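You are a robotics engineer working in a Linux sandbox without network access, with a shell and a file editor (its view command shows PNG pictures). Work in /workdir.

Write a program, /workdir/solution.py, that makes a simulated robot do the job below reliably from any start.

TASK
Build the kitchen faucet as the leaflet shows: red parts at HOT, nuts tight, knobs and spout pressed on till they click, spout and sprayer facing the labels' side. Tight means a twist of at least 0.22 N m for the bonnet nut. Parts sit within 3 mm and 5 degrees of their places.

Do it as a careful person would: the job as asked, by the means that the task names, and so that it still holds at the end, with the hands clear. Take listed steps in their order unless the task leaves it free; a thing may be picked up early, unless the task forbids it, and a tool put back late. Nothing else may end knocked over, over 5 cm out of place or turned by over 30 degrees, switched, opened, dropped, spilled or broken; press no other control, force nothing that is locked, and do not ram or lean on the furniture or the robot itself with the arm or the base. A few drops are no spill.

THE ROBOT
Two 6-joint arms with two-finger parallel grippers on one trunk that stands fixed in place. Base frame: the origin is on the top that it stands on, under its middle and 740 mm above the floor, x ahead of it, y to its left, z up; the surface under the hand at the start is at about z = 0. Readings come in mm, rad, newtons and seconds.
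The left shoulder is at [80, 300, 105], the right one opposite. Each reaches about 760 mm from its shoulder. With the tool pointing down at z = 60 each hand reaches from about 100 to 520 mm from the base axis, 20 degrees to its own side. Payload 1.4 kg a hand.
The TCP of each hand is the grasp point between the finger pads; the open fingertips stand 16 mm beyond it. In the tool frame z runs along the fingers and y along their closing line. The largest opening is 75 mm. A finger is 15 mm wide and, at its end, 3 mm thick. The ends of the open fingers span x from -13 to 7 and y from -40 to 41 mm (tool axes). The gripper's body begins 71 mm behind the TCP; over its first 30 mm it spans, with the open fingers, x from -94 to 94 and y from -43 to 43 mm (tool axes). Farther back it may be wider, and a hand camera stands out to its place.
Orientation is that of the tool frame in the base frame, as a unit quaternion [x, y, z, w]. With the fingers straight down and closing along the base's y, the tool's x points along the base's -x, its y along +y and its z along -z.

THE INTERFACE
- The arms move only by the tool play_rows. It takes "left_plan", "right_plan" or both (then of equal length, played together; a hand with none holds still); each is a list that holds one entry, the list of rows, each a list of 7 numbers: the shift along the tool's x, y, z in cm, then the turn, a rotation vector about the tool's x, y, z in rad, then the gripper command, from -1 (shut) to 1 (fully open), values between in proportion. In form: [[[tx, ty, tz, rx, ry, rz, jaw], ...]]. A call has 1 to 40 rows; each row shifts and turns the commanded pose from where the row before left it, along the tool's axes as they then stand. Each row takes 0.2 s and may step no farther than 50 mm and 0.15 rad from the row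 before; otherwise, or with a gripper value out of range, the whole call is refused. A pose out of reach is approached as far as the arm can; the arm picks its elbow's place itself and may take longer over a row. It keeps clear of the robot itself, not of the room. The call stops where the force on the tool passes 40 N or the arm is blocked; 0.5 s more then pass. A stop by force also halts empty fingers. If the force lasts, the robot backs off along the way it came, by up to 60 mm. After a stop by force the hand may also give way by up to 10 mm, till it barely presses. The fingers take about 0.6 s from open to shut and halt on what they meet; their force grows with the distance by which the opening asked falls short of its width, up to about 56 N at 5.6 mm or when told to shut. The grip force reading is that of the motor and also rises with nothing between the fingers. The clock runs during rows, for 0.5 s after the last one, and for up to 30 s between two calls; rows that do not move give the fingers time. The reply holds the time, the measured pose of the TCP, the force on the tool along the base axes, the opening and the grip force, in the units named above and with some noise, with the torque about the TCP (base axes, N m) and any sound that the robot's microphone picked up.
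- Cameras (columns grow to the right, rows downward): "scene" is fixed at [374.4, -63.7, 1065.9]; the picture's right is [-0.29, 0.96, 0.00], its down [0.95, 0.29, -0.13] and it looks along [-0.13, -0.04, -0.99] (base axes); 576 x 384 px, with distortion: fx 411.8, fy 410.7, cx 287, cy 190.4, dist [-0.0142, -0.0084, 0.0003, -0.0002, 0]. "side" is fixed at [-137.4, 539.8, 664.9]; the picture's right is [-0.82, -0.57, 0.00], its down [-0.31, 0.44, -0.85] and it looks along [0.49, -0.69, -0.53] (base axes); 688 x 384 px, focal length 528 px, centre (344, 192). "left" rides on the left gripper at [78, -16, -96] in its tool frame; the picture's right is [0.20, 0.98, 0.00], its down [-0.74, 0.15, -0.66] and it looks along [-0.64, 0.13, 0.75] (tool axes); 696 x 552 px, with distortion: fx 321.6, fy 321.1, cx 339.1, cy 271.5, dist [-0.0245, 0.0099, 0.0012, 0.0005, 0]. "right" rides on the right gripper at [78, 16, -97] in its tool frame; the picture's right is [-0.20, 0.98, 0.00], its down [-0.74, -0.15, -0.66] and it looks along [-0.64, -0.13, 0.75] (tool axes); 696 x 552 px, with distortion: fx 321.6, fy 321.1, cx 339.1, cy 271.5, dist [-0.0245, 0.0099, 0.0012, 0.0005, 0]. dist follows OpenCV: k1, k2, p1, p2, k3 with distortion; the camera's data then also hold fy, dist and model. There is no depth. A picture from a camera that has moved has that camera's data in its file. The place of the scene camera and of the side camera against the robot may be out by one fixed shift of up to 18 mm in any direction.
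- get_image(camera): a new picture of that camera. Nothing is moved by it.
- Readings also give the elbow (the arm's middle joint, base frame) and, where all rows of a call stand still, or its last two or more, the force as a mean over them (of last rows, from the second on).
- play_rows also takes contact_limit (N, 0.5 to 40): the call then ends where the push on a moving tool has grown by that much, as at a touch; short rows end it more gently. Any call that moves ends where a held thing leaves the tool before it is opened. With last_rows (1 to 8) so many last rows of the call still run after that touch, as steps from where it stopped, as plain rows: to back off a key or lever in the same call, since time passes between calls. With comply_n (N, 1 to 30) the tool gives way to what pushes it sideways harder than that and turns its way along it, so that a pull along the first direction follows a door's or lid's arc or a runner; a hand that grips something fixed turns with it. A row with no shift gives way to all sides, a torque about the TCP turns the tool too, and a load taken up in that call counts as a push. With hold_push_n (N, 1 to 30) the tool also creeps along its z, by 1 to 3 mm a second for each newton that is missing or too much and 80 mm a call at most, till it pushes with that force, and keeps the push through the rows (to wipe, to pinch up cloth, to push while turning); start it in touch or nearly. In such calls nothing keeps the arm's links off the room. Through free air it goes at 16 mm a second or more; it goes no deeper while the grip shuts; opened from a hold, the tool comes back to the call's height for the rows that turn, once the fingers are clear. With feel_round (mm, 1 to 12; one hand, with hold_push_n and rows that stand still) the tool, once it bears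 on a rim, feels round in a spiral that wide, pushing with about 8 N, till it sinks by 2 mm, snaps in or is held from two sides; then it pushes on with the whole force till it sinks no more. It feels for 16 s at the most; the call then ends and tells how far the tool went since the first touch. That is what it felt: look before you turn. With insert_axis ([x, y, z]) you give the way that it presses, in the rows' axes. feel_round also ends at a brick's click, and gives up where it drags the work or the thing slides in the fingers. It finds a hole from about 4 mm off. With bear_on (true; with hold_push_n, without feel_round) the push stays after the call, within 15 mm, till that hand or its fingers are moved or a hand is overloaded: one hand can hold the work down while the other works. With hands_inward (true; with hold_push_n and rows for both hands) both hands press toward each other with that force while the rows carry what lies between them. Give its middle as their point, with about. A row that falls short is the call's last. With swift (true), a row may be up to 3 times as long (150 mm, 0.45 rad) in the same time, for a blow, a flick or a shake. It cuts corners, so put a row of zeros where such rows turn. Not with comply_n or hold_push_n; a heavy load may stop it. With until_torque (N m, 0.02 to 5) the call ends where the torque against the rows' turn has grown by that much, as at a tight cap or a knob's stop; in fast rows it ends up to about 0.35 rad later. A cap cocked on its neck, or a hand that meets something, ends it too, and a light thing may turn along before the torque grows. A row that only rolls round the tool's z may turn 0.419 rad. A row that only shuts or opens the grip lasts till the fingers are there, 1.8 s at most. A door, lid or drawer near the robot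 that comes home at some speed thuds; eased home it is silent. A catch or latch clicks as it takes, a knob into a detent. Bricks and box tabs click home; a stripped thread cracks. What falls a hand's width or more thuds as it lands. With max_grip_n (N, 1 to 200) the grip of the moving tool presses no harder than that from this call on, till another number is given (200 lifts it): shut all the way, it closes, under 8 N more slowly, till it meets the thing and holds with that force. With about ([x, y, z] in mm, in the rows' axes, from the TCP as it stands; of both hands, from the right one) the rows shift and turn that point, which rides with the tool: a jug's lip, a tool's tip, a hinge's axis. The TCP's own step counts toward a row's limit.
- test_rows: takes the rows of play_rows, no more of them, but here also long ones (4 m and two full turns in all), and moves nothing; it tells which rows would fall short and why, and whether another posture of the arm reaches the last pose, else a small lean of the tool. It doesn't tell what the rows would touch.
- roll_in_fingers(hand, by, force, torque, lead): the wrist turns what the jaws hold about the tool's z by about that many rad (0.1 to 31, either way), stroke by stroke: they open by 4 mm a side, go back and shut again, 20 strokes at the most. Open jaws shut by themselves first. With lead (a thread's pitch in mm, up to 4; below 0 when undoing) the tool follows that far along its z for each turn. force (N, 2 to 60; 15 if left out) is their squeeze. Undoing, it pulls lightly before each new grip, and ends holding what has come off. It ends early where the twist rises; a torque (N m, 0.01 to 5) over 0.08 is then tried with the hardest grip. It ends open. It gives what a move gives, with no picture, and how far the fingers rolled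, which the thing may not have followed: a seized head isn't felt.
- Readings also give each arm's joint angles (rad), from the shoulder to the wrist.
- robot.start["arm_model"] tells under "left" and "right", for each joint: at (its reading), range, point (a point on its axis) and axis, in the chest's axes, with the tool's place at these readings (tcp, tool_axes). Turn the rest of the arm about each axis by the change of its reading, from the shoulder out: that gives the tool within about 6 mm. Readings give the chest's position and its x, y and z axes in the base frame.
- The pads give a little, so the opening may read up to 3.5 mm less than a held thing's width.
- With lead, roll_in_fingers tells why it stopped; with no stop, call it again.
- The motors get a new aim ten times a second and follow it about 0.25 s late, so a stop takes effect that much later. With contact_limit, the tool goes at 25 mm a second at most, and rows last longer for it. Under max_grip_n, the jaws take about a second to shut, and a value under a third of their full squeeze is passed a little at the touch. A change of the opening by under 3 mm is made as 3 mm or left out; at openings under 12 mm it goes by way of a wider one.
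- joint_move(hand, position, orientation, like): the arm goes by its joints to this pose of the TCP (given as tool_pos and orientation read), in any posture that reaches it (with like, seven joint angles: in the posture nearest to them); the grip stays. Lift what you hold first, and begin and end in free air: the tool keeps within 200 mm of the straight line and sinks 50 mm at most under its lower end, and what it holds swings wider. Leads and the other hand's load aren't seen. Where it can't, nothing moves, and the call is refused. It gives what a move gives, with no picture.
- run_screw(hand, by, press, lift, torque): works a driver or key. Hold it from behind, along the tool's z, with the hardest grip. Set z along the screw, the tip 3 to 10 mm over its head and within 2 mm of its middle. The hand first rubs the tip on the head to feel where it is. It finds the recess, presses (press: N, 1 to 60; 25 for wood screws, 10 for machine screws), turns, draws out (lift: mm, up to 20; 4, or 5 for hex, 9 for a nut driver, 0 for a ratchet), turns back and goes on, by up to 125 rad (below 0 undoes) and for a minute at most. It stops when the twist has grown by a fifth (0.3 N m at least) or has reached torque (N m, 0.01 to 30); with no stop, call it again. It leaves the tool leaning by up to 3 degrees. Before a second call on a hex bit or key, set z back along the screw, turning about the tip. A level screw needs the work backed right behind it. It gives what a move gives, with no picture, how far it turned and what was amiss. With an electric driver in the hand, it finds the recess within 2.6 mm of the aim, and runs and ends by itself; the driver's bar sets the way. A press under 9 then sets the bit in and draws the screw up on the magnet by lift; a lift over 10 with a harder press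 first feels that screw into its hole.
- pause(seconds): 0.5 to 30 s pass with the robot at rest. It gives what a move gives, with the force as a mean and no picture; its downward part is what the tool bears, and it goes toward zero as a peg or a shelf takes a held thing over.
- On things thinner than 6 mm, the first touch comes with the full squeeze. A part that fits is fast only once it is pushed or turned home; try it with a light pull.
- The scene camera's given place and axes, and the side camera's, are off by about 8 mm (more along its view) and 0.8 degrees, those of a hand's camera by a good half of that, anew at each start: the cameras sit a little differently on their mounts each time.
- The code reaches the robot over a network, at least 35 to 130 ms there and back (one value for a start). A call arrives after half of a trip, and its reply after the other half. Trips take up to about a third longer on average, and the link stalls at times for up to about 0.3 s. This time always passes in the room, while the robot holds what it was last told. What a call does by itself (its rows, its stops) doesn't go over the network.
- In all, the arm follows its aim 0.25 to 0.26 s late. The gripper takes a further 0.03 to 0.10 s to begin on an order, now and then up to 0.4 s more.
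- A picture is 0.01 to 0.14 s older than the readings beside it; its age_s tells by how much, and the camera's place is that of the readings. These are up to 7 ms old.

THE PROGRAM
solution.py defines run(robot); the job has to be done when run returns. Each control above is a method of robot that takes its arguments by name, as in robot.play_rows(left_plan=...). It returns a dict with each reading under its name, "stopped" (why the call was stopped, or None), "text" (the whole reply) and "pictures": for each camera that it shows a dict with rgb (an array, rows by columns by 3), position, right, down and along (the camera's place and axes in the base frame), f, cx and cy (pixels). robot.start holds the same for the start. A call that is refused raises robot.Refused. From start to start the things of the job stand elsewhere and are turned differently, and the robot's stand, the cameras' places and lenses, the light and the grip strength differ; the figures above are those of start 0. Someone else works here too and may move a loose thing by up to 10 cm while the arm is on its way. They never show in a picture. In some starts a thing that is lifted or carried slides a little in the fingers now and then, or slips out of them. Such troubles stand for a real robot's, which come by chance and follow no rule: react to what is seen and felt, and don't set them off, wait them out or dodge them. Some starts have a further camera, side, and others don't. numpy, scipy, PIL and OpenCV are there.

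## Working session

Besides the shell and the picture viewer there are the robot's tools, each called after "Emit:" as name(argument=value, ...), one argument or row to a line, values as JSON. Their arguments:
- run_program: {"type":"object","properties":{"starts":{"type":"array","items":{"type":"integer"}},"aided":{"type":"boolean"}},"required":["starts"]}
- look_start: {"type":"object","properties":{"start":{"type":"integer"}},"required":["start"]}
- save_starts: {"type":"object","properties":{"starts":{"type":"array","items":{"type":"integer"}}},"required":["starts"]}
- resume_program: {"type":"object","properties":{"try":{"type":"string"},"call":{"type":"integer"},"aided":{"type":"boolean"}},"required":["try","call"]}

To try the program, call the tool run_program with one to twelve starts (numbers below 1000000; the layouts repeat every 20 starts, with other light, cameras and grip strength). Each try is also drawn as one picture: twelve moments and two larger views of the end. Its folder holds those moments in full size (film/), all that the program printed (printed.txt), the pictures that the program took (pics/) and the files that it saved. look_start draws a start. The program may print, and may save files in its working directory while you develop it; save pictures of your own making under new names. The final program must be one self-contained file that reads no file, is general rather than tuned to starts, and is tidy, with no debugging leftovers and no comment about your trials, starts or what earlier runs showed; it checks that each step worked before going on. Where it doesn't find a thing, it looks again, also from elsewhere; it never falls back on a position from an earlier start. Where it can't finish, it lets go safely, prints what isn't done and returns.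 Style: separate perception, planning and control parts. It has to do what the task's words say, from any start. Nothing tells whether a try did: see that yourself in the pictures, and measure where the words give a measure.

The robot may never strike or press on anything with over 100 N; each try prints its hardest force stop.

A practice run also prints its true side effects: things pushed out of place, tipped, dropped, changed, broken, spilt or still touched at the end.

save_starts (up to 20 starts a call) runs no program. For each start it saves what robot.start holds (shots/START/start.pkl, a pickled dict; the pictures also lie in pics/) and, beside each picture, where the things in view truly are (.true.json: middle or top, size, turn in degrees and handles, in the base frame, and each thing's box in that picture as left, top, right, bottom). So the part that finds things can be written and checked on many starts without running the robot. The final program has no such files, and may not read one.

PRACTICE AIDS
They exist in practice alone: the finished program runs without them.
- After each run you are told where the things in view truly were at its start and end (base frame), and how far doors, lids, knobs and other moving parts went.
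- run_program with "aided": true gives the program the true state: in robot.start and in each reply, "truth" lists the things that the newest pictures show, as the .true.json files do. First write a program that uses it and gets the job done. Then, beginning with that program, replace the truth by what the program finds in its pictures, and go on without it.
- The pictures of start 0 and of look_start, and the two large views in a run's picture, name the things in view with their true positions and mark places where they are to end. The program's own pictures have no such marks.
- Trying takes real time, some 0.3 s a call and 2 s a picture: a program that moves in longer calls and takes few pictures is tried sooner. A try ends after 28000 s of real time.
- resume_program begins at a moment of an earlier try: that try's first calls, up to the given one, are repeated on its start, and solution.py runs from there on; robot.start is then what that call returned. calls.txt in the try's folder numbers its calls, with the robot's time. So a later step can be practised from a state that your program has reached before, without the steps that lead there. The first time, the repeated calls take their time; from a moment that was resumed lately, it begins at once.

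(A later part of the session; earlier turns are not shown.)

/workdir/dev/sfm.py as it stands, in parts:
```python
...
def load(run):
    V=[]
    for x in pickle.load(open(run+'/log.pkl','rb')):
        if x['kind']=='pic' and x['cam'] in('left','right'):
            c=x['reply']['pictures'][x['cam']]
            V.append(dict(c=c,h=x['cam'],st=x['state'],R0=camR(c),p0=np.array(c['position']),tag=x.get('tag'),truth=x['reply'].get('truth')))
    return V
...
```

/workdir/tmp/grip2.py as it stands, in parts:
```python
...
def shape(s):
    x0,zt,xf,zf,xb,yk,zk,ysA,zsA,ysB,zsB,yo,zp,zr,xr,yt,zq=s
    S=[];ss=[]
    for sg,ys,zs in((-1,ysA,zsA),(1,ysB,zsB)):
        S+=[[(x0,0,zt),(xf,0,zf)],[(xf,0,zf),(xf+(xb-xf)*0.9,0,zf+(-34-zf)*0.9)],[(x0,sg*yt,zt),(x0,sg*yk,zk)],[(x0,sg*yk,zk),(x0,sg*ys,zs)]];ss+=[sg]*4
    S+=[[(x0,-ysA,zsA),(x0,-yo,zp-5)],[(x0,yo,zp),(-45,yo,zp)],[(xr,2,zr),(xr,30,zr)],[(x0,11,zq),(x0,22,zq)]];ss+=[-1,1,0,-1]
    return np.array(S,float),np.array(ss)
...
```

```bash
cd /workdir; cat src/00_head.py src/10_geometry.py src/15_solids.py
```

```text
"""Builds the kitchen faucet with a two-armed robot.

Sections: geometry, the models of the kit and the robot, perception, planning, control, the job.
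Lengths are in mm and angles in rad; a pose is a 4 x 4 matrix.
"""
import cv2
import numpy as np
from scipy import ndimage
from scipy.spatial.transform import Rotation


# ======================================================================================
# Geometry
# ======================================================================================

DEG = np.pi / 180
UP = np.array([0.0, 0.0, 1.0])


def pose(position=(0, 0, 0), rotation=None):
    out = np.eye(4)
    out[:3, 3] = position
    if rotation is not None:
        out[:3, :3] = rotation
    return out


def turn(vector):
    return cv2.Rodrigues(np.asarray(vector, float))[0]


def turn_vector(rotation):
    return Rotation.from_matrix(rotation).as_rotvec()


def shift(x=0.0, y=0.0, z=0.0):
    return pose((x, y, z))


def spin(x=0.0, y=0.0, z=0.0):
    return pose(rotation=turn((x, y, z)))


def nudge(vector):
    """The pose of a shift (three numbers) and a turn (three more)."""
    return pose(vector[:3], turn(vector[3:6]))


def nudged(frame, vector):
    """The frame shifted and turned about its own origin, along its parent's axes."""
    return pose(frame[:3, 3] + vector[:3], turn(vector[3:6]) @ frame[:3, :3])


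def difference(a, b):
    """The vector v for which nudged(b, v) is a."""
    return np.r_[a[:3, 3] - b[:3, 3], turn_vector(a[:3, :3] @ b[:3, :3].T)]


def inverse(frame):
    return pose(-frame[:3, :3].T @ frame[:3, 3], frame[:3, :3].T)


def carry(frame, points):
    return points @ frame[:3, :3].T + frame[:3, 3]


def unit(vectors):
    return vectors / np.maximum(np.linalg.norm(vectors, axis=-1, keepdims=True), 1e-9)


def wrap(angle, period=2 * np.pi):
    return (angle + period / 2) % period - period / 2


def heading(frame):
    return np.arctan2(frame[1, 0], frame[0, 0])


def tilt(frame):
    return np.arccos(np.clip(frame[2, 2], -1, 1))


def along(a, b, spacing):
    """Evenly spaced points between a and b, with their direction."""
    a, b = np.asarray(a, float), np.asarray(b, float)
    count = max(1, round(np.linalg.norm(b - a) / spacing))
    share = (np.arange(count)[:, None] + 0.5) / count
    return a + share * (b - a), np.tile(unit(b - a), (count, 1))


def sample(image, pixels):
    """Bilinear lookup at an array of (column, row) places."""
    flat = np.asarray(pixels, np.float32).reshape(-1, 2)
    count = len(flat)
    grid = np.resize(flat, (max(1, -(-count // 512)), 512, 2))
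    values = cv2.remap(image, grid, None, cv2.INTER_LINEAR, borderMode=cv2.BORDER_REPLICATE)
    return values.reshape((-1,) + image.shape[2:])[:count].reshape(pixels.shape[:-1] + image.shape[2:])


# ======================================================================================
# Solids: each gives its distance from points, points on its skin, and the edges seen from an eye
# ======================================================================================

def ring_of(radius, height, spacing, centre=(0.0, 0.0)):
    angles = np.linspace(0, 2 * np.pi, max(6, round(2 * np.pi * radius / spacing)), endpoint=False)
    outward = np.c_[np.cos(angles), np.sin(angles), 0 * angles]
    return radius * outward + [centre[0], centre[1], height], outward


def stacked(pairs):
    pairs = list(pairs) + [(np.zeros((0, 3)),) * 2]
    return np.vstack([p for p, _ in pairs]), np.vstack([d for _, d in pairs])


class Lathe:
    """A solid of revolution about z. The (radius, height) corners run outward along its bottom, then up."""
    CELL, RIM = 0.25, 8.0

    def __init__(self, corners, colour, frame=np.eye(4)):
        self.corners, self.colour, self.frame = np.array(corners, float), colour, frame
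        self.sides = np.roll(self.corners, -1, 0) - self.corners
        self.facing = unit(self.sides[:, ::-1] * [1, -1])
        self.on_axis = (self.corners[:, 0] == 0) & (self.sides[:, 0] == 0)
        self.low = np.array([0.0, self.corners[:, 1].min() - self.RIM])
        self.high = self.corners.max(0) + self.RIM
        self.field = None

    def signed_field(self):
        grid = np.stack(np.meshgrid(*[np.arange(a, b + self.CELL, self.CELL)
                                      for a, b in zip(self.low, self.high)]), -1)
        nearest, within = np.full(grid.shape[:2], np.inf), np.zeros(grid.shape[:2], bool)
        for corner, side in zip(self.corners[~self.on_axis], self.sides[~self.on_axis]):
            offset = grid - corner
            share = np.clip(offset @ side / (side @ side), 0, 1)
            nearest = np.minimum(nearest, np.linalg.norm(offset - share[..., None] * side, axis=2))
            if side[1]:
                level = offset[..., 1] / side[1]
                within ^= ((offset[..., 1] < 0) != (offset[..., 1] < side[1])) & (offset[..., 0] < level * side[0])
        return np.where(within, -nearest, nearest).astype(np.float32)

    def distance(self, points):
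        if self.field is None:
            self.field = self.signed_field()
        place = np.stack([np.hypot(points[..., 0], points[..., 1]), points[..., 2]], -1)
        held = np.clip(place, self.low, self.high)
        return sample(self.field, (held - self.low) / self.CELL) + np.linalg.norm(place - held, axis=-1)

    def skin(self, spacing):
        places = [along(c, c + s, spacing)[0] for c, s in zip(self.corners[~self.on_axis], self.sides[~self.on_axis])]
        return np.vstack([ring_of(r, z, spacing)[0] for r, z in np.vstack(places)])

    def edges(self, eye, spacing):
        found, reach, bearing = [], np.hypot(eye[0], eye[1]) + 1e-6, np.arctan2(eye[1], eye[0])
        for k, (radius, height) in enumerate(self.corners):
            before, after = self.facing[k - 1], self.facing[k]
            if radius > 0:
                points, outward = ring_of(radius, height, spacing)
                sight = np.c_[np.sum((eye - points) * outward, 1), eye[2] - points[:, 2]]
                a, b = sight @ before > 0, sight @ after > 0
                convex = before[0] * after[1] - before[1] * after[0] > 0
                keep = (a != b) & convex | (a & b) & (before @ after < 0.6)
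                found.append((points[keep], np.cross(UP, outward[keep])))
            if after[0] > 0.2:
                cosine = (radius - after[1] * (eye[2] - height) / after[0]) / reach
                for sign in (-1, 1) if abs(cosine) < 1 else ():
                    angle = bearing + sign * np.arccos(cosine)
                    ends = [(r * np.cos(angle), r * np.sin(angle), z)
                            for r, z in (self.corners[k], self.corners[k] + self.sides[k])]
                    found.append(along(*ends, spacing))
        return stacked(found)


class Slab:
    """A box between two heights, with rounded upright corners and round holes (x, y, radius)."""

    def __init__(self, x, y, z, colour, rounding=0.0, holes=(), frame=np.eye(4)):
        self.middle, self.half = np.mean([x, y, z], 1), np.ptp([x, y, z], axis=1) / 2
        self.z, self.colour, self.rounding, self.holes, self.frame = z, colour, rounding, holes, frame

    def distance(self, points):
        over = np.abs(points - self.middle) - self.half
        flat = over[..., :2] + self.rounding
        side = np.linalg.norm(np.maximum(flat, 0), axis=-1) + np.minimum(flat.max(-1), 0) - self.rounding
        for x, y, radius in self.holes:
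            side = np.maximum(side, radius - np.hypot(points[..., 0] - x, points[..., 1] - y))
        both = np.stack([side, over[..., 2]], -1)
        return np.linalg.norm(np.maximum(both, 0), axis=-1) + np.minimum(both.max(-1), 0)

    def border(self, height, spacing):
        signs = np.array([[1, 1], [-1, 1], [-1, -1], [1, -1]])
        cores = np.c_[self.middle[:2] + signs * (self.half[:2] - self.rounding), [height] * 4]
        found = []
        for k, outward in enumerate(np.array([[0, 1, 0], [-1, 0, 0], [0, -1, 0], [1, 0, 0.0]])):
            found.append(along(*(cores[[k, (k + 1) % 4]] + self.rounding * outward), spacing))
            if self.rounding:
                points, outward = ring_of(self.rounding, height, spacing, cores[k])
                keep = np.all(outward[:, :2] * signs[k] > 0, 1)
                found.append((points[keep], np.cross(UP, outward[keep])))
        return stacked(found)

    def skin(self, spacing):
        axes = [np.linspace(m - h, m + h, max(2, round(2 * h / spacing) + 1)) for m, h in zip(self.middle, self.half)]
        grid = np.stack(np.meshgrid(*axes), -1).reshape(-1, 3)
        return grid[np.abs(self.distance(grid)) < 0.01]

    def edges(self, eye, spacing):
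        found = [self.border(height, spacing) for height in self.z]
        for x, y, radius in self.holes:
            points, outward = ring_of(radius, self.z[int(eye[2] > self.middle[2])], spacing, (x, y))
            found.append((points, np.cross(UP, outward)))
        return stacked(found)


class Tube:
    """A round tube along a line of points."""

    def __init__(self, line, radius, colour, frame=np.eye(4)):
        self.line, self.radius, self.colour, self.frame = np.array(line, float), radius, colour, frame

    def distance(self, points):
        nearest = np.full(points.shape[:-1], np.inf)
        for a, b in zip(self.line, self.line[1:]):
            share = np.clip((points - a) @ (b - a) / np.sum((b - a) ** 2), 0, 1)
            nearest = np.minimum(nearest, np.linalg.norm(points - a - share[..., None] * (b - a), axis=-1))
        return nearest - self.radius

    def core(self, spacing):
        return stacked(along(a, b, spacing) for a, b in zip(self.line, self.line[1:]))

    def skin(self, spacing):
        middles, directions = self.core(spacing)
        across = unit(np.cross(directions, [0.3, 1.0, 0.1]))
        return np.vstack([middles + self.radius * (c * across + s * np.cross(directions, across))
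                          for c, s, _ in ring_of(self.radius, 0, spacing)[1]])

    def edges(self, eye, spacing):
        middles, directions = self.core(spacing)
        sight = eye - middles
        sight -= np.sum(sight * directions, 1, keepdims=True) * directions
        cosine = np.minimum(self.radius / np.linalg.norm(sight, axis=1, keepdims=True), 1)
        across = unit(np.cross(directions, sight)) * np.sqrt(1 - cosine ** 2)
        return stacked((middles + self.radius * (cosine * unit(sight) + sign * across), directions) for sign in (-1, 1))


class Shape:
    """A rigid thing made of solids."""
    STEPS = np.r_[0.0, 0.6, 1.2, 2.0, np.geomspace(3, 200, 36)]

    def __init__(self, *solids):
        self.solids = solids
        self.inward = [inverse(s.frame) for s in solids]
        points = self.skin(6.0)
        self.middle = (points.min(0) + points.max(0)) / 2
        self.radius = np.linalg.norm(points - self.middle, axis=1).max() + 3
        self.box = points.min(0) - 3, points.max(0) + 3

    def skin(self, spacing, colour=None):
        return np.vstack([carry(s.frame, s.skin(spacing)) for s in self.solids if colour in (None, s.colour)])

    def distance(self, points, limit=20.0):
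        """The signed distance of each point, or the limit where it is farther."""
        out = np.full(points.shape[:-1], float(limit))
        near = np.all((points > self.box[0] - limit) & (points < self.box[1] + limit), axis=-1)
        if near.any():
            out[near] = np.min([s.distance(carry(inward, points[near]))
                                for s, inward in zip(self.solids, self.inward)] + [out[near]], 0)
        return out

    def hides(self, points, eye, margin=-0.2):
        """Whether the shape stands between each point and the eye."""
        sight = eye - points
        steps = np.minimum(self.STEPS[:, None], np.linalg.norm(sight, axis=1))
        return (self.distance(points + steps[..., None] * unit(sight), max(margin, 0) + 1) < margin).any(0)

    def edges(self, eye, spacing):
        found = [(s.frame, s.edges(carry(inward, eye), spacing)) for s, inward in zip(self.solids, self.inward)]
        points, directions = stacked((carry(f, p), d @ f[:3, :3].T) for f, (p, d) in found)
        keep = ~self.hides(points, eye)
        return points[keep], directions[keep]
```

```bash
cd /workdir; cat src/22_arm_model.py src/30_view.py; cat dev/ex.py; cat build.py
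```

```text
# ======================================================================================
# The robot's arms and grippers
# ======================================================================================

HANDS = ("left", "right")
SIDE = {"left": 1.0, "right": -1.0}
FULL_GAP = 75.0
UPPER_ARM, FOREARM, FOREARM_BEND = 264.0, np.hypot(245.0, 60.0), np.arctan2(60.0, 245.0)
WRIST_LINK, WRIST_IN_TOOL = 74.0, np.array([-44.0, 0.0, -166.3])
JOINT_LOW = np.array([-2.58, -1.536, 0.035, -1.536, 0.035, -2.059])
JOINT_HIGH = np.array([2.58, 2.059, 3.054, 1.536, 3.107, 2.059])
POINTING_DOWN = np.diag([-1.0, 1.0, -1.0])


def aim(yaw, pitch=0.0):
    """The tool's rotation with the fingers down, leaning by pitch toward the heading yaw, closing level."""
    return turn((0, 0, yaw)) @ turn((0, -pitch, 0)) @ POINTING_DOWN


def about_axis(axis, angles):
    out = np.zeros(np.shape(angles) + (3, 3))
    i, j = (axis + 1) % 3, (axis + 2) % 3
    out[..., axis, axis] = 1
    out[..., i, i] = out[..., j, j] = np.cos(angles)
    out[..., j, i], out[..., i, j] = np.sin(angles), -np.sin(angles)
    return out


def links(hand, joints):
    """Shoulder, elbow and the two wrist points, and the tool's pose, for one or many sets of joint angles."""
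    swing, shoulder, elbow, pitch, yaw, roll = np.moveaxis(joints, -1, 0)
    lean = np.pi - shoulder - elbow - pitch
    outward = np.stack([np.cos(swing), np.sin(swing), 0 * swing], -1)
    points = [np.array([60.0, 300.0 * SIDE[hand], 105.0]) + 20 * outward]
    for length, angle in ((UPPER_ARM, shoulder), (FOREARM, shoulder + elbow - FOREARM_BEND), (WRIST_LINK, np.pi - lean)):
        points.append(points[-1] + length * (np.sin(angle)[..., None] * outward + np.cos(angle)[..., None] * UP))
    tool = np.zeros(np.shape(swing) + (4, 4))
    tool[..., :3, :3] = (about_axis(2, swing) @ about_axis(1, -lean) @ about_axis(0, np.pi / 2 - yaw)
                         @ POINTING_DOWN @ about_axis(2, roll))
    tool[..., :3, 3], tool[..., 3, 3] = points[-1] - tool[..., :3, :3] @ WRIST_IN_TOOL, 1
    return np.stack(points, -2), tool


def tool_pose(hand, joints):
    return links(hand, joints)[1]


def joints_for(hand, tool):
    """The joint angles, elbow up, for one or many poses of the tool; not a number where out of reach."""
    wrist = tool[..., :3, 3] + tool[..., :3, :3] @ WRIST_IN_TOOL - [60.0, 300.0 * SIDE[hand], 105.0]
    swing = np.arctan2(wrist[..., 1], wrist[..., 0])
    local = about_axis(2, -swing) @ tool[..., :3, :3]
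    x, z = local[..., 0], local[..., 2]
    lean = np.arctan2(z[..., 0], -z[..., 2])
    out = np.hypot(wrist[..., 0], wrist[..., 1]) - 20 - WRIST_LINK * np.sin(lean)
    up = wrist[..., 2] + WRIST_LINK * np.cos(lean)
    span = np.hypot(out, up)
    cosine = (UPPER_ARM ** 2 + span ** 2 - FOREARM ** 2) / (2 * UPPER_ARM * span)
    shoulder = np.arctan2(out, up) - np.arccos(np.where(np.abs(cosine) <= 1, cosine, np.nan))
    forearm = np.arctan2(out - UPPER_ARM * np.sin(shoulder), up - UPPER_ARM * np.cos(shoulder)) % (2 * np.pi) + FOREARM_BEND
    rest = -np.stack([np.cos(lean), 0 * lean, np.sin(lean)], -1)
    roll = np.arctan2(np.sum(np.cross(rest, x) * z, -1), np.sum(rest * x, -1))
    return np.stack([swing, shoulder, forearm - shoulder, np.pi - forearm - lean,
                     np.arccos(np.clip(z[..., 1], -1, 1)), roll], -1)


def joint_room(joints):
    """How far the nearest joint is from its end."""
    return np.nan_to_num(np.minimum(joints - JOINT_LOW, JOINT_HIGH - joints).min(-1), nan=-1.0)


def mirrored(hand, points):
    """Points of the right gripper, placed on the given one; the left is its mirror image."""
    return np.asarray(points, float) * [1, -SIDE[hand], 1]


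def finger_edges(hand, gap):
    """The fingers' straight edges that the hand's own camera sees against the background."""
    lines = [[(6, gap / 2 + 24.9, -61.8), (-45, gap / 2 + 24.9, -61.8)]]
    for side in (-1, 1):
        pad = [(6, 0, 15.7), (-7.8, 0, 15.1), (-39, 0, -29.1)]
        back = [(6, 2.3, 15.7), (6, 7.3, -12.1), (6, 22, -46.7)]
        for corners in (pad, back):
            corners = (np.array(corners) + [0, gap / 2, 0]) * [1, side, 1]
            lines += zip(corners, corners[1:])
    ends = mirrored(hand, lines)
    return stacked(along(0.85 * a + 0.15 * b, 0.15 * a + 0.85 * b, 2.0) for a, b in ends)


def gripper_pieces(hand, gap):
    """The corners of the convex pieces of a gripper, in the tool's frame."""
    levels = [(15.7, -7.8, 2.3), (-12.1, -27, 7.3), (-34, -43, 17), (-47, -60, 22), (-61, -96, 25), (-68, -96, 25)]
    pieces = [[(x, side * (gap / 2 + y), z) for z, back, thickness in pair for x in (6, back) for y in (0, thickness)]
              for side in (-1, 1) for pair in zip(levels, levels[1:])]
    for xs, ys, zs in (((6, -30), (-gap / 2, 30 - gap / 2), (-61, -70)), ((-2, -92), (-46, 46), (-66, -88)),
                       ((-10, -100), (-32, 32), (-88, -118))):
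        pieces.append([(x, y, z) for x in xs for y in ys for z in zs])
    return [mirrored(hand, piece) for piece in pieces]


# ======================================================================================
# Perception: pictures and the fitting of outlines
# ======================================================================================

CONTRAST = np.array([[0.33, 0.34, 0.33], [1.1, -1.1, 0.0], [0.45, 0.45, -0.9]], np.float32)


def stated_pose(picture):
    u, _, v = np.linalg.svd(np.array([picture["right"], picture["down"], picture["along"]], float).T)
    return pose(picture["position"], u @ v)


class View:
    """One picture, with the pose of its camera."""

    def __init__(self, picture, camera):
        self.camera = camera
        self.rgb = cv2.GaussianBlur(picture["rgb"].astype(np.float32), (0, 0), 0.6)
        self.size = np.array(self.rgb.shape[1::-1])
        self.focal = np.array([picture["f"], picture.get("fy", picture["f"])], float)
        self.centre = np.array([picture["cx"], picture["cy"]], float)
        self.distortion = np.array(picture.get("dist", np.zeros(5)), float)

    def pixels(self, local):
        """Where points given in the camera's frame show in the picture."""
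        xy = np.clip(local[..., :2] / np.maximum(local[..., 2:], 5.0), -2, 2)
        x, y = xy[..., 0], xy[..., 1]
        k1, k2, p1, p2, _ = self.distortion
        r2 = x * x + y * y
        gain = 1 + r2 * (k1 + k2 * r2)
        bent = np.stack([x * gain + 2 * p1 * x * y + p2 * (r2 + 2 * x * x),
                         y * gain + 2 * p2 * x * y + p1 * (r2 + 2 * y * y)], -1)
        return bent * self.focal + self.centre

    def project(self, points):
        return self.pixels(carry(inverse(self.camera), points))

    def rays(self, pixels):
        matrix = np.array([[self.focal[0], 0, self.centre[0]], [0, self.focal[1], self.centre[1]], [0, 0, 1]])
        xy = cv2.undistortPoints(np.asarray(pixels, float).reshape(-1, 1, 2), matrix, self.distortion)[:, 0]
        return np.c_[xy, np.ones(len(xy))] @ self.camera[:3, :3].T

    def on_level(self, pixels, height):
        """Where the pixels' rays meet a level plane."""
        rays, eye = self.rays(pixels), self.camera[:3, 3]
        return eye + rays * ((height - eye[2]) / np.minimum(rays[:, 2], -1e-3))[:, None]

    def inside(self, pixels, border=3):
        return np.all((pixels >= border) & (pixels <= self.size - 1 - border), axis=-1)

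    def normals(self, local, directions):
        step = unit(self.pixels(local + 0.2 * directions) - self.pixels(local))
        return np.stack([-step[..., 1], step[..., 0]], -1)

    def edges(self, pixels, normals, window):
        """For each pixel the likeliest edge along its normal: the offset to it and its contrast."""
        steps = np.arange(-window - 1.5, window + 1.51, 0.5)
        sideways = normals[:, None, None, ::-1] * [1, -1] * np.array([-1.0, 0.0, 1.0])[:, None]
        places = pixels[:, None, None] + steps[:, None, None] * normals[:, None, None] + sideways
        profile = sample(self.rgb, places).mean(2) @ CONTRAST.T
        slope = np.linalg.norm(profile[:, 2:] - profile[:, :-2], axis=2)
        level = profile[:, :, 0].mean(1, keepdims=True) + 15
        left, middle, right = slope[:, :-2], slope[:, 1:-1], slope[:, 2:]
        peak = (middle > left) & (middle >= right)
        merit = peak * np.sqrt(middle) * np.exp(-0.5 * (steps[2:-2] / window) ** 2 * 2)
        at = np.arange(len(pixels)), merit.argmax(1)
        bend = np.minimum(left[at] - 2 * middle[at] + right[at], -1e-6)
        offset = steps[2:-2][at[1]] + 0.25 * np.clip((left[at] - right[at]) / bend, -1, 1)
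        return offset, peak[at] * middle[at] / level[:, 0]

    def contrast(self, pixels, normals, reach):
        """How strongly the picture changes across each pixel's normal, from 0 to 1."""
        a = sample(self.rgb, pixels + reach * normals) @ CONTRAST.T
        b = sample(self.rgb, pixels - reach * normals) @ CONTRAST.T
        change = np.linalg.norm(a - b, axis=-1) / (0.5 * (a[..., 0] + b[..., 0]) + 15)
        return change / (change + 0.15) * self.inside(pixels)


class Outline:
    """Points on the edges that a model shows in a view, and how they move with some unknowns."""

    def __init__(self, view, points, directions, to_camera):
        self.view, self.points, self.directions, self.to_camera = view, points, directions, to_camera
        self.weights = np.zeros(len(points))

    def pixels(self, unknowns):
        return self.view.pixels(carry(self.to_camera(unknowns), self.points))

    def match(self, unknowns, window):
        frame = self.to_camera(unknowns)
        local = carry(frame, self.points)
        pixels = self.view.pixels(local)
        self.normals = self.view.normals(local, self.directions @ frame[:3, :3].T)
        offset, contrast = self.view.edges(pixels, self.normals, window)
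        self.found = pixels + offset[:, None] * self.normals
        self.weights = contrast ** 2 / (contrast ** 2 + 0.04 ** 2) * self.view.inside(pixels)

    def misses(self, unknowns):
        return np.sum((self.pixels(unknowns) - self.found) * self.normals, axis=1)

    def support(self, unknowns):
        """The share of the points that have an edge right where they show."""
        shown = self.view.inside(self.pixels(unknowns))
        return np.sum(self.weights * (np.abs(self.misses(unknowns)) < 1.0)) / max(shown.sum(), 1)


def align(outlines, covariance, windows, start=None, noise=1.5):
    """Fits the unknowns, whose prior is centred on zero, to the edges; gives them and what the edges told."""
    size = len(covariance)
    prior, steps = np.linalg.inv(covariance), 1e-3 * np.sqrt(np.diag(covariance))
    unknowns = np.zeros(size) if start is None else np.array(start, float)
    told = np.zeros((size, size))
    outlines = [o for o in outlines if len(o.points)]

    def misses(x):
        return np.concatenate([o.misses(x) for o in outlines])

    for window in windows if outlines else ():
        for outline in outlines:
            outline.match(unknowns, window)
        trust = np.concatenate([o.weights for o in outlines])
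        at, miss_there = unknowns.copy(), misses(unknowns)
        slopes = np.stack([(misses(at + np.eye(size)[k] * steps[k]) - miss_there) / steps[k]
                           for k in range(size)], 1)
        for scale in np.maximum(window * np.array([0.6, 0.4, 0.3, 0.2, 0.2]), 0.5):
            miss = miss_there + slopes @ (unknowns - at)
            weights = trust / (1 + (miss / scale) ** 2) ** 2 / noise ** 2
            told = slopes.T @ (slopes * weights[:, None])
            unknowns = unknowns - np.linalg.solve(told + prior, slopes.T @ (weights * miss) + prior @ unknowns)
    return unknowns, told

import pickle, numpy as np, time
from lib import *
np.set_printoptions(precision=2,suppress=True,linewidth=200)
def P(p,yaw=0,pitch=0): return pose(p,aim(yaw*DEG,pitch*DEG))
class Ex:
    def __init__(s,robot):
        s.r=robot; s.last=robot.start; s.log=[]; s.jaw={h:s.last[h+'_finger_gap']/37.5-1 if s.last[h+'_finger_force']<5 else -1. for h in HANDS}; s.truth=robot.start.get('truth')
        s.jaw={h:min(1.,v) for h,v in s.jaw.items()}
        s.cmd={h:s.pose(h) for h in HANDS}
    def pose(s,h): return pose(s.last[h+'_tool_pos'],Rotation.from_quat(s.last[h+'_orientation']).as_matrix())
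    def note(s,r,kind,**k):
        if 'left_tool_pos' in r: s.last=r
        if r.get('truth'): s.truth=r['truth']
        s.log.append(dict(kind=kind,reply=r,**k)); return r
    def follow(s,h,path,**k):
        for i in range(0,len(path),40):
            rows=[];c0=s.cmd[h]
            for T in path[i:i+40]:
                D=inverse(s.cmd[h])@T;rows.append([*map(float,D[:3,3]/10),*map(float,turn_vector(D[:3,:3])),s.jaw[h]]);s.cmd[h]=T
            r=s.note(s.r.play_rows(**{h+'_plan':[rows]},**k),'rows',h=h,rows=rows,cmd=s.cmd[h],cmd0=c0,opts=k)
            extra=[l for l in r['text'].split('\n') if not l.startswith(('clock','left_','right_','chest')) and 'joints allow' not in l]
            if extra: print('   >>',extra)
            if r['stopped'] or 'out of reach' in r['text']: s.cmd[h]=s.pose(h); break
        return r
    def go(s,h,T,step=30.,fine=0,quiet=False,**k):
        a=s.cmd[h];d=difference(T,a);n=max(1,int(np.ceil(max(np.linalg.norm(d[:3])/step,np.linalg.norm(d[3:])/0.12))))
        path=[nudged(a,d*i/n) for i in range(1,n+1)]
        if joint_room(joints_for(h,np.array(path))).min()<0:
            q0,q1=joints_for(h,a),joints_for(h,T)
            if joint_room(q1)<0: print('unreachable',h,T[:3,3],q1); return None
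            n=int(max(np.abs(q1-q0).max()/0.05,2)); path=[tool_pose(h,q0+(q1-q0)*i/n) for i in range(1,n+1)]
        r=s.follow(h,path,**k)
        for i in range(fine): r=s.follow(h,[nudged(s.cmd[h],0.7*difference(T,s.pose(h)))])
        d=difference(s.pose(h),T)
        if not quiet: print(h,T[:3,3],'err',d[:3],d[3:]/DEG,'F',r[h+'_force'],'gap',r[h+'_finger_gap'])
        return r
    def grip(s,h,mm,**k):
        s.jaw[h]=float(np.clip(mm/37.5-1,-1,1))
        r=s.follow(h,[s.cmd[h]],**k); print('grip',mm,r[h+'_finger_gap'],r[h+'_finger_force']); return r
    def shot(s,c,tag=''):
        r=s.r.get_image(camera=c)
        s.note(r,'pic',cam=c,tag=tag,state={k:v for k,v in s.last.items() if k!='pictures'}); return r['pictures'][c]
    def thing(s,name,k=0): return [t for t in s.truth if t['name']==name][k]
    def save(s): pickle.dump(s.log,open('log.pkl','wb'))
import glob,sys
src=''.join(open(f).read() for f in sorted(glob.glob('/workdir/src/*.py'))).rstrip()+'\n'
open('/workdir/dev/lib.py','w').write(src)
if len(sys.argv)>1 and sys.argv[1]=='final': open('/workdir/solution.py','w').write(src)
```

```bash
cd /workdir; cat dev/tags.py dev/viz.py mont.py; cat runs/008_start0/printed.txt; python3 dev/tags.py 008_start0 '^s' 4 0.7 2>&1 | tail -3
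```

```text
import sys,pickle,re,cv2,numpy as np
# tags.py run regex cols scale x0 y0 x1 y1 gain
run,rx,cols,sc=sys.argv[1],sys.argv[2],int(sys.argv[3]),float(sys.argv[4])
box=[int(a) for a in sys.argv[5:9]] or [0,0,696,552]; gain=float(sys.argv[9]) if len(sys.argv)>9 else 1.2
ims=[]
for x in pickle.load(open(run+'/log.pkl','rb')):
    if x['kind']=='pic' and re.search(rx,x['tag']):
        i=x['reply']['pictures'][x['cam']]['rgb'][box[1]:box[3],box[0]:box[2],::-1]
        if x['cam'] in('left','right'): i=i[::-1,::-1]
        i=cv2.resize(cv2.convertScaleAbs(i,alpha=gain),None,fx=sc,fy=sc,interpolation=cv2.INTER_CUBIC if sc>1 else cv2.INTER_AREA)
        cv2.putText(i,x['tag'],(4,14),0,0.5,(0,255,255),1);ims.append(i)
H=max(i.shape[0] for i in ims);W=max(i.shape[1] for i in ims)
ims=[cv2.copyMakeBorder(i,0,H-i.shape[0],0,W-i.shape[1],0) for i in ims]
while len(ims)%cols: ims.append(np.zeros_like(ims[0]))
cv2.imwrite('/workdir/tmp/a.png',np.vstack([np.hstack(ims[k:k+cols]) for k in range(0,len(ims),cols)]))
import cv2,numpy as np
from sfm import K
def proj(v,P):
    P=np.asarray(P,float);Y=(P.reshape(-1,3)-v['p'])@v['R']
    return cv2.projectPoints(Y,np.zeros(3),np.zeros(3),K(v['c']),np.array(v['c'].get('dist',np.zeros(5))))[0].reshape(P.shape[:-1]+(2,))
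def rectify(v,O,a,b,ra,rb,s,grid=10):
    """image with columns along a (range ra) and rows along b (range rb), s px/mm"""
    A=np.arange(ra[0],ra[1],1/s);B=np.arange(rb[0],rb[1],1/s)
    P=np.array(O,float)+A[None,:,None]*np.array(a,float)+B[:,None,None]*np.array(b,float)
    Y=(P-v['p'])@v['R'];x=Y[...,0]/Y[...,2];y=Y[...,1]/Y[...,2];c=v['c'];k1,k2,p1,p2,_=c.get('dist',np.zeros(5));r2=x*x+y*y;g=1+k1*r2+k2*r2*r2
    u=c['f']*(x*g+2*p1*x*y+p2*(r2+2*x*x))+c['cx'];w=c.get('fy',c['f'])*(y*g+p1*(r2+2*y*y)+2*p2*x*y)+c['cy']
    im=cv2.remap(c['rgb'][...,::-1],u.astype('f4'),w.astype('f4'),cv2.INTER_CUBIC)
    im=cv2.convertScaleAbs(im,alpha=1.4)
    if grid:
        for t in np.arange(np.ceil(ra[0]/grid)*grid,ra[1],grid):
            for q in np.arange(np.ceil(rb[0]/grid)*grid,rb[1],grid):
                pt=(int(round((t-ra[0])*s)),int(round((q-rb[0])*s)));cv2.circle(im,pt,1 if t and q else 2,(255,255,0),-1)
            if s*grid>=30 or t%(2*grid)==0: cv2.putText(im,str(int(t)),(int((t-ra[0])*s)-8,10),0,0.35,(0,255,255))
        for q in np.arange(np.ceil(rb[0]/grid)*grid,rb[1],grid): cv2.putText(im,str(int(q)),(0,int((q-rb[0])*s)+4),0,0.35,(0,255,255))
    return im
import sys,cv2,numpy as np
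# usage: mont.py out cols scale [rot] files...
out=sys.argv[1]; cols=int(sys.argv[2]); sc=float(sys.argv[3]); fs=sys.argv[4:]
rot=False
if fs[0]=='rot': rot=True; fs=fs[1:]
ims=[]
for f in fs:
    i=cv2.imread(f)
    if rot: i=i[::-1,::-1].copy()
    i=cv2.resize(i,None,fx=sc,fy=sc,interpolation=cv2.INTER_CUBIC if sc>1 else cv2.INTER_AREA)
    cv2.putText(i,f.split('/')[-1],(4,14),0,0.5,(0,255,255),1); ims.append(i)
H=max(i.shape[0] for i in ims);W=max(i.shape[1] for i in ims)
ims=[cv2.copyMakeBorder(i,0,H-i.shape[0],0,W-i.shape[1],0) for i in ims]
while len(ims)%cols: ims.append(np.zeros_like(ims[0]))
cv2.imwrite(out,np.vstack([np.hstack(ims[k:k+cols]) for k in range(0,len(ims),cols)]))
right [ 380. -240.  150.] err [-0.3  0.  -3.3] [0.21 0.64 0.35] F [3.0, -0.1, 1.4] gap 75.0
right [ 330. -220.  150.] err [ 0.6  0.3 -1. ] [0.33 0.53 0.36] F [2.4, 1.6, -0.3] gap 75.0
right [ 300. -230.  150.] err [0.8 0.  0.2] [0.21 0.53 0.25] F [0.3, -0.1, 0.7] gap 75.0
right [ 370. -260.  150.] err [-4.   2.4 -0.9] [0.33 0.64 0.56] F [-1.5, -0.6, -1.9] gap 75.0
right [ 440. -290.  130.] err [-2.9  1.   3.2] [0.13 0.15 0.54] F [-2.4, -1.3, -1.9] gap 75.0
right [ 440. -260.  200.] err [-1.3  0.2 -0.7] [0.26 0.01 0.04] F [-2.1, -2.2, -2.5] gap 75.0
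right [ 300. -260.  290.] err [ 1.5 -0.7  1.8] [ 0.17 -0.71 -0.57] F [0.0, 0.2, 1.9] gap 75.0
right [ 330. -420.  290.] err [ 0.9  0.8 -1.5] [-0.26 -0.15 -0.08] F [-2.1, 1.0, -2.9] gap 75.0
right [ 420. -420.  290.] err [-4.5  3.  -1.3] [0.47 0.35 0.4 ] F [-2.5, 0.5, -2.4] gap 75.0
right [ 250. -400.  270.] err [ 1.2 -0.4  2.7] [-0.15 -0.34 -0.25] F [0.5, 0.9, 0.5] gap 75.0
right [ 240. -400.  190.] err [-0.5  0.1  2.8] [-0.07  0.37 -0.19] F [0.5, -0.6, 1.4] gap 75.0
unreachable right [ 240. -560.  260.] [-1.24  0.13  1.2   1.65  0.8  -1.35]
right [ 350. -620.  260.] err [-0.6  2.1  0. ] [-0.23  0.33 -0.34] F [-1.3, 2.7, -2.5] gap 75.0
right [ 380. -590.  160.] err [-0.8 -0.7 -0.7] [0.35 0.01 0.37] F [0.5, -1.6, 1.4] gap 75.0
right [ 350. -620.  280.] err [-0.9  2.1  3.5] [-0.32  0.48 -0.13] F [-1.5, 3.2, -3.3] gap 75.0
right [ 250. -400.  290.] err [ 2.3 -1.   5.3] [-0.49 -0.6   0.39] F [0.2, -0.2, 1.4] gap 75.0
right [ 260. -250.  200.] err [0.4 0.4 2.7] [-0.16 -0.52 -0.06] F [1.3, -0.6, 1.7] gap 75.0
right [ 230. -160.  130.] err [ 0.  -0.5 -0.3] [-0.18 -0.19 -0.38] F [-1.4, -1.4, -1.5] gap 75.0
right [ 230. -160.  130.] err [1.7 2.1 0.8] [-0.   -0.32 -0.49] F [1.2, 0.5, 0.8] gap 75.0
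right [ 219. -155.   70.] err [-0.2  0.5  0.5] [0.05 0.1  0.46] F [0.2, -0.5, 0.0] gap 75.0
right [ 219. -155.   24.] err [ 0.4  0.3 -0.4] [ 0.05  0.1  -0.05] F [1.8, 1.1, 0.1] gap 75.0
grip 0 53.5 33.2
right [ 219. -155.  130.] err [-0.8 -1.5 -4.1] [-0.73  0.59 -0.16] F [0.5, 0.8, -2.6] gap 53.5
right [ 280. -120.  150.] err [-1.9 -0.1 -1.6] [0.08 0.08 0.65] F [-1.6, -1.1, -2.2] gap 53.5
right [300. -60. 200.] err [-1.9 -1.8 -8.3] [-1.51  1.16  0.34] F [-0.9, -0.5, -2.1] gap 53.5
right [300. -60. 290.] err [-2.4 -1.8 -6.6] [-1.17  1.14 -0.15] F [-0.2, 0.4, 1.9] gap 53.5
left [300. 290. 170.] err [-0.8  1.1  0.4] [0.22 0.21 0.39] F [1.3, -0.5, 0.6] gap 75.0
left [330. 130. 230.] err [-1.2  2.5 -2.5] [0.35 0.46 0.81] F [0.2, 0.3, 0.4] gap 75.0
right [300. -60. 290.] err [ 0.   0.3 -7.6] [-0.85  1.51 -0.08] F [1.8, 0.5, -0.5] gap 53.5
    for x in pickle.load(open(run+'/log.pkl','rb')):
                         ~~~~^^^^^^^^^^^^^^^^^^^^^
FileNotFoundError: [Errno 2] No such file or directory: '008_start0/log.pkl'
```

View /workdir/start0/pics/000_scene.png

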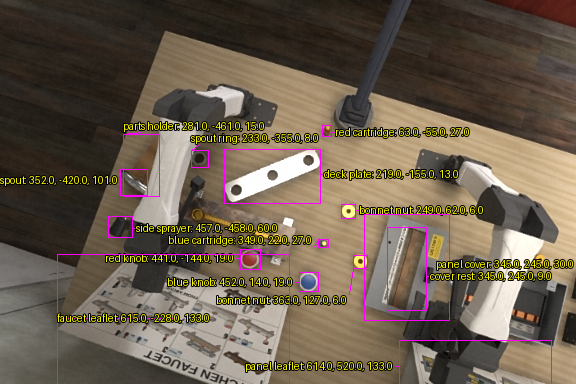

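```bash
cd /workdir; python3 dev/tags.py runs/008_start0 '^s' 4 0.7 2>&1 | tail -3
```

```text
(no output)
```

View /workdir/tmp/a.png

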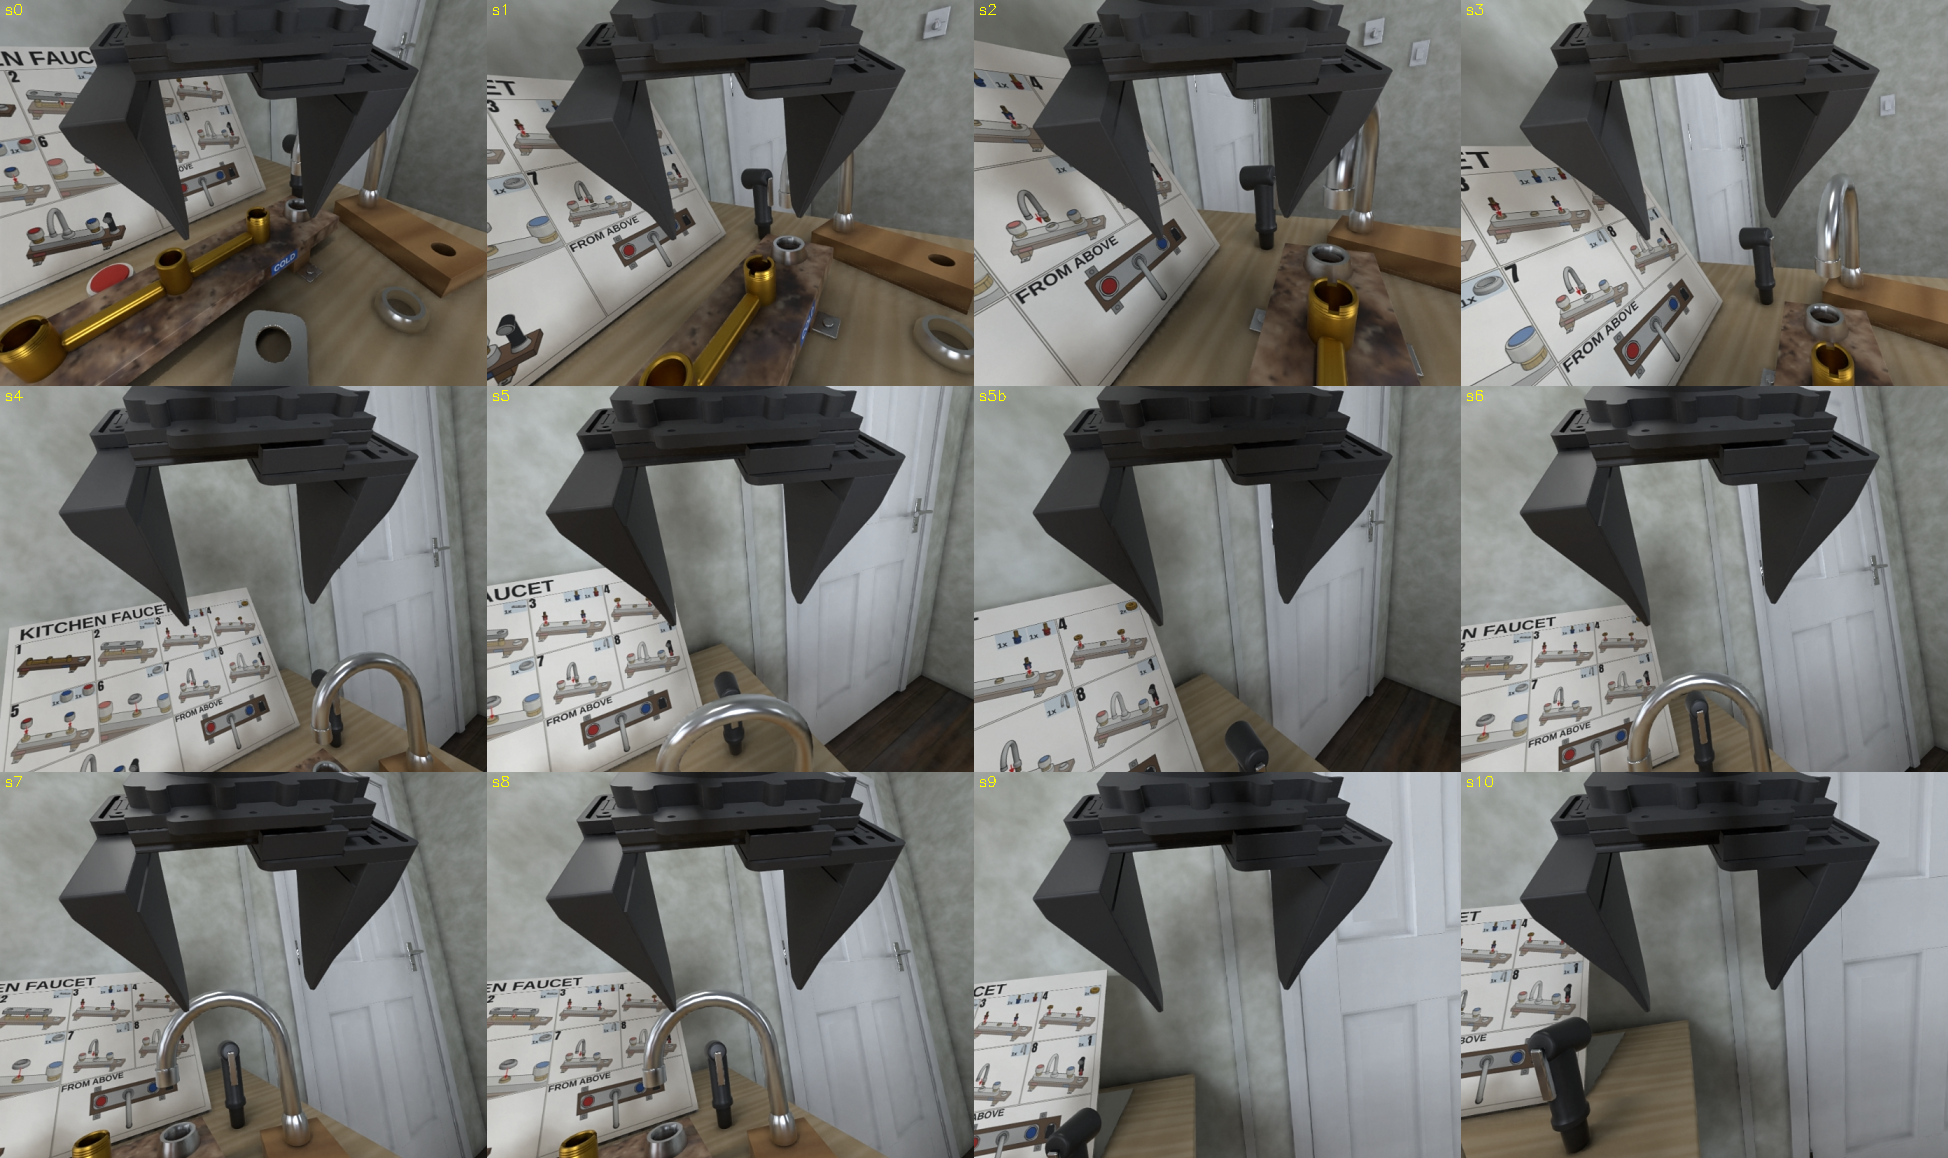

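```bash
cd /workdir; python3 dev/tags.py runs/008_start0 '^(p|b)' 4 0.7 2>&1 | tail -3
```

```text
(no output)
```

View /workdir/tmp/a.png

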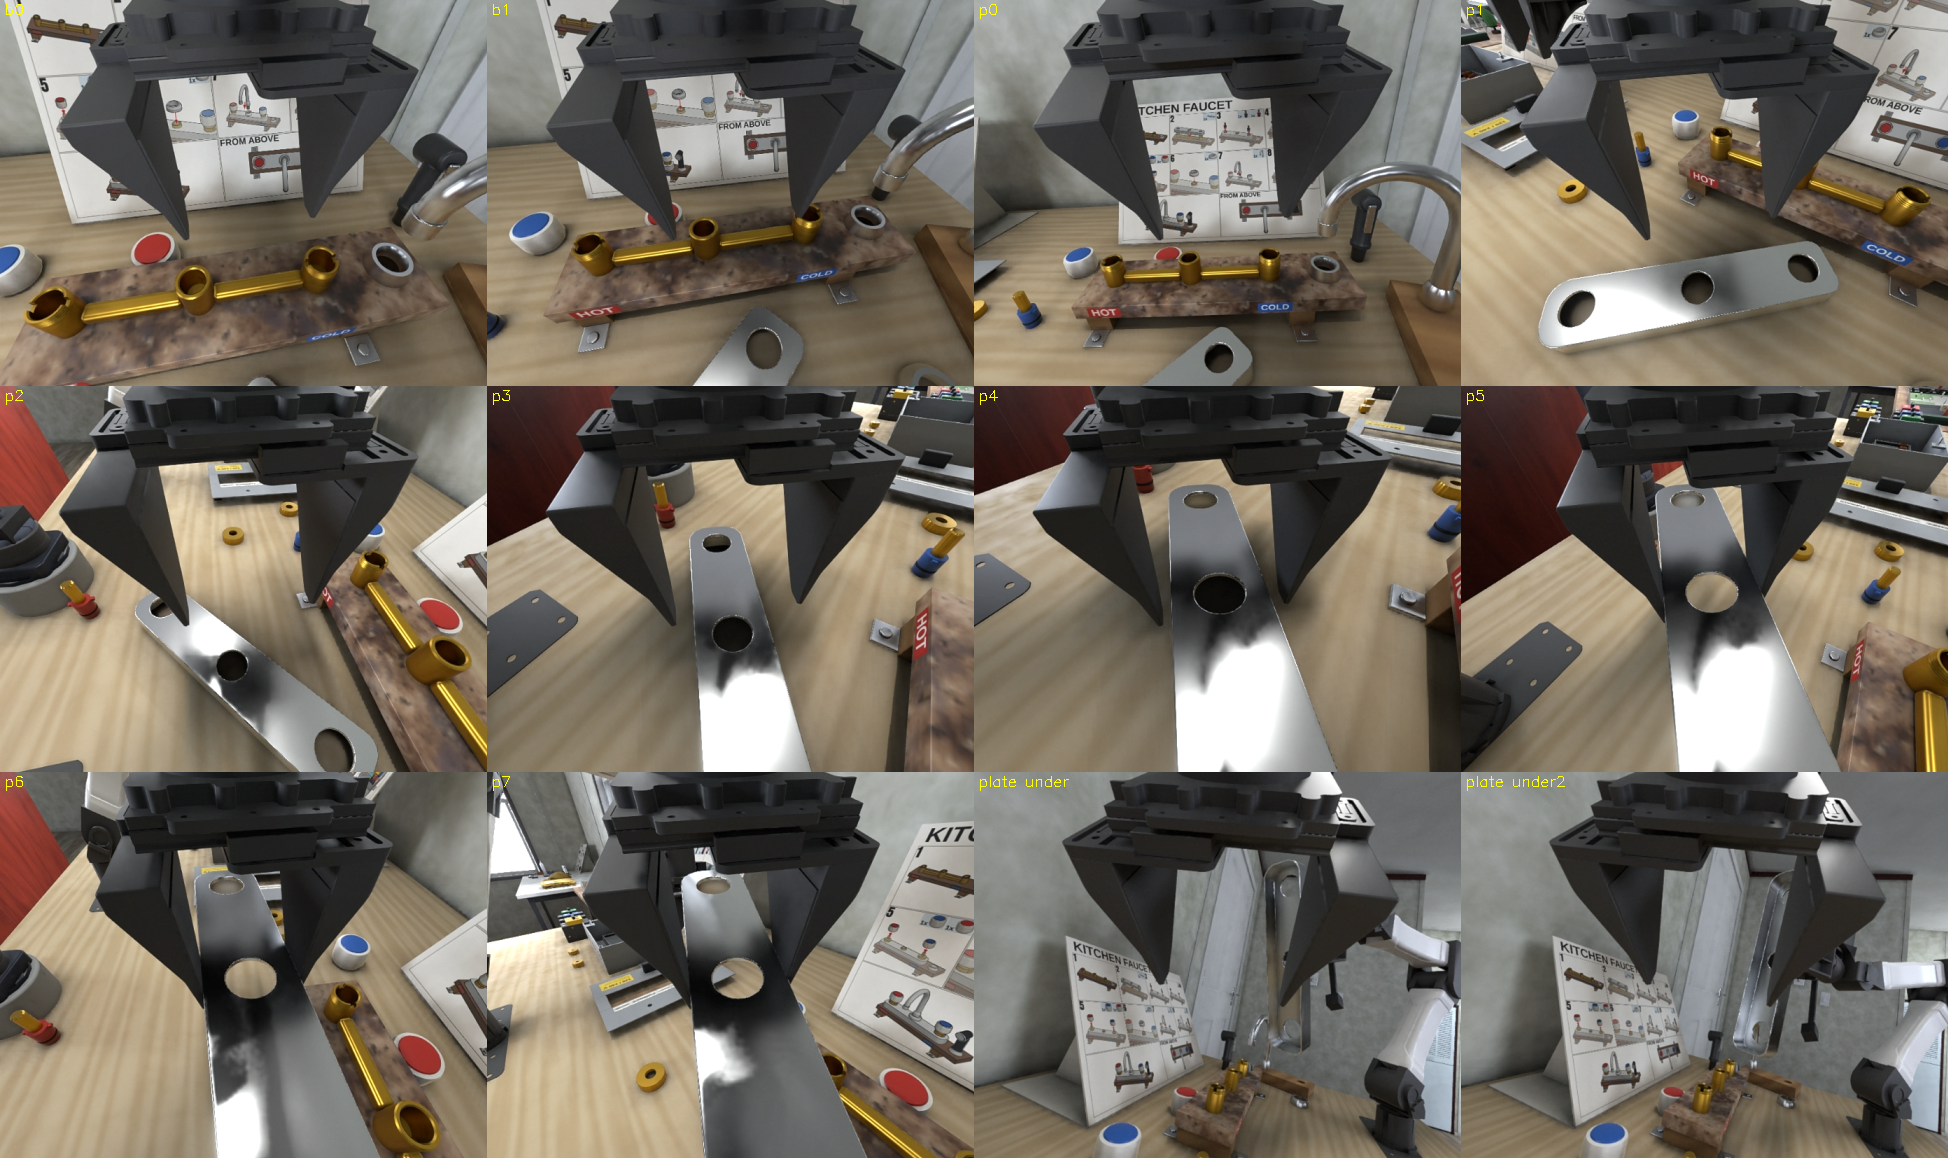

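```bash
cd /workdir; cat > tmp/z.py <<'E'
import pickle,cv2,numpy as np,sys
L={x['tag']:x['reply']['pictures'][x['cam']]['rgb'][::-1,::-1,::-1] for x in pickle.load(open('runs/008_start0/log.pkl','rb')) if x['kind']=='pic'}
def c(t,x0,y0,x1,y1,s,g=1.6): return cv2.resize(cv2.convertScaleAbs(L[t][y0:y1,x0:x1],alpha=g),None,fx=s,fy=s,interpolation=cv2.INTER_CUBIC)
a=[c('s7',200,300,480,552,3.2),c('s10',80,330,220,552,3.6,2.4),c('s2',360,140,620,390,3.2,2)]
H=max(i.shape[0] for i in a)
cv2.imwrite('tmp/a.png',np.hstack([cv2.copyMakeBorder(i,0,H-i.shape[0],0,0,0) for i in a]))
E
python3 tmp/z.py
```

```text
(no output)
```

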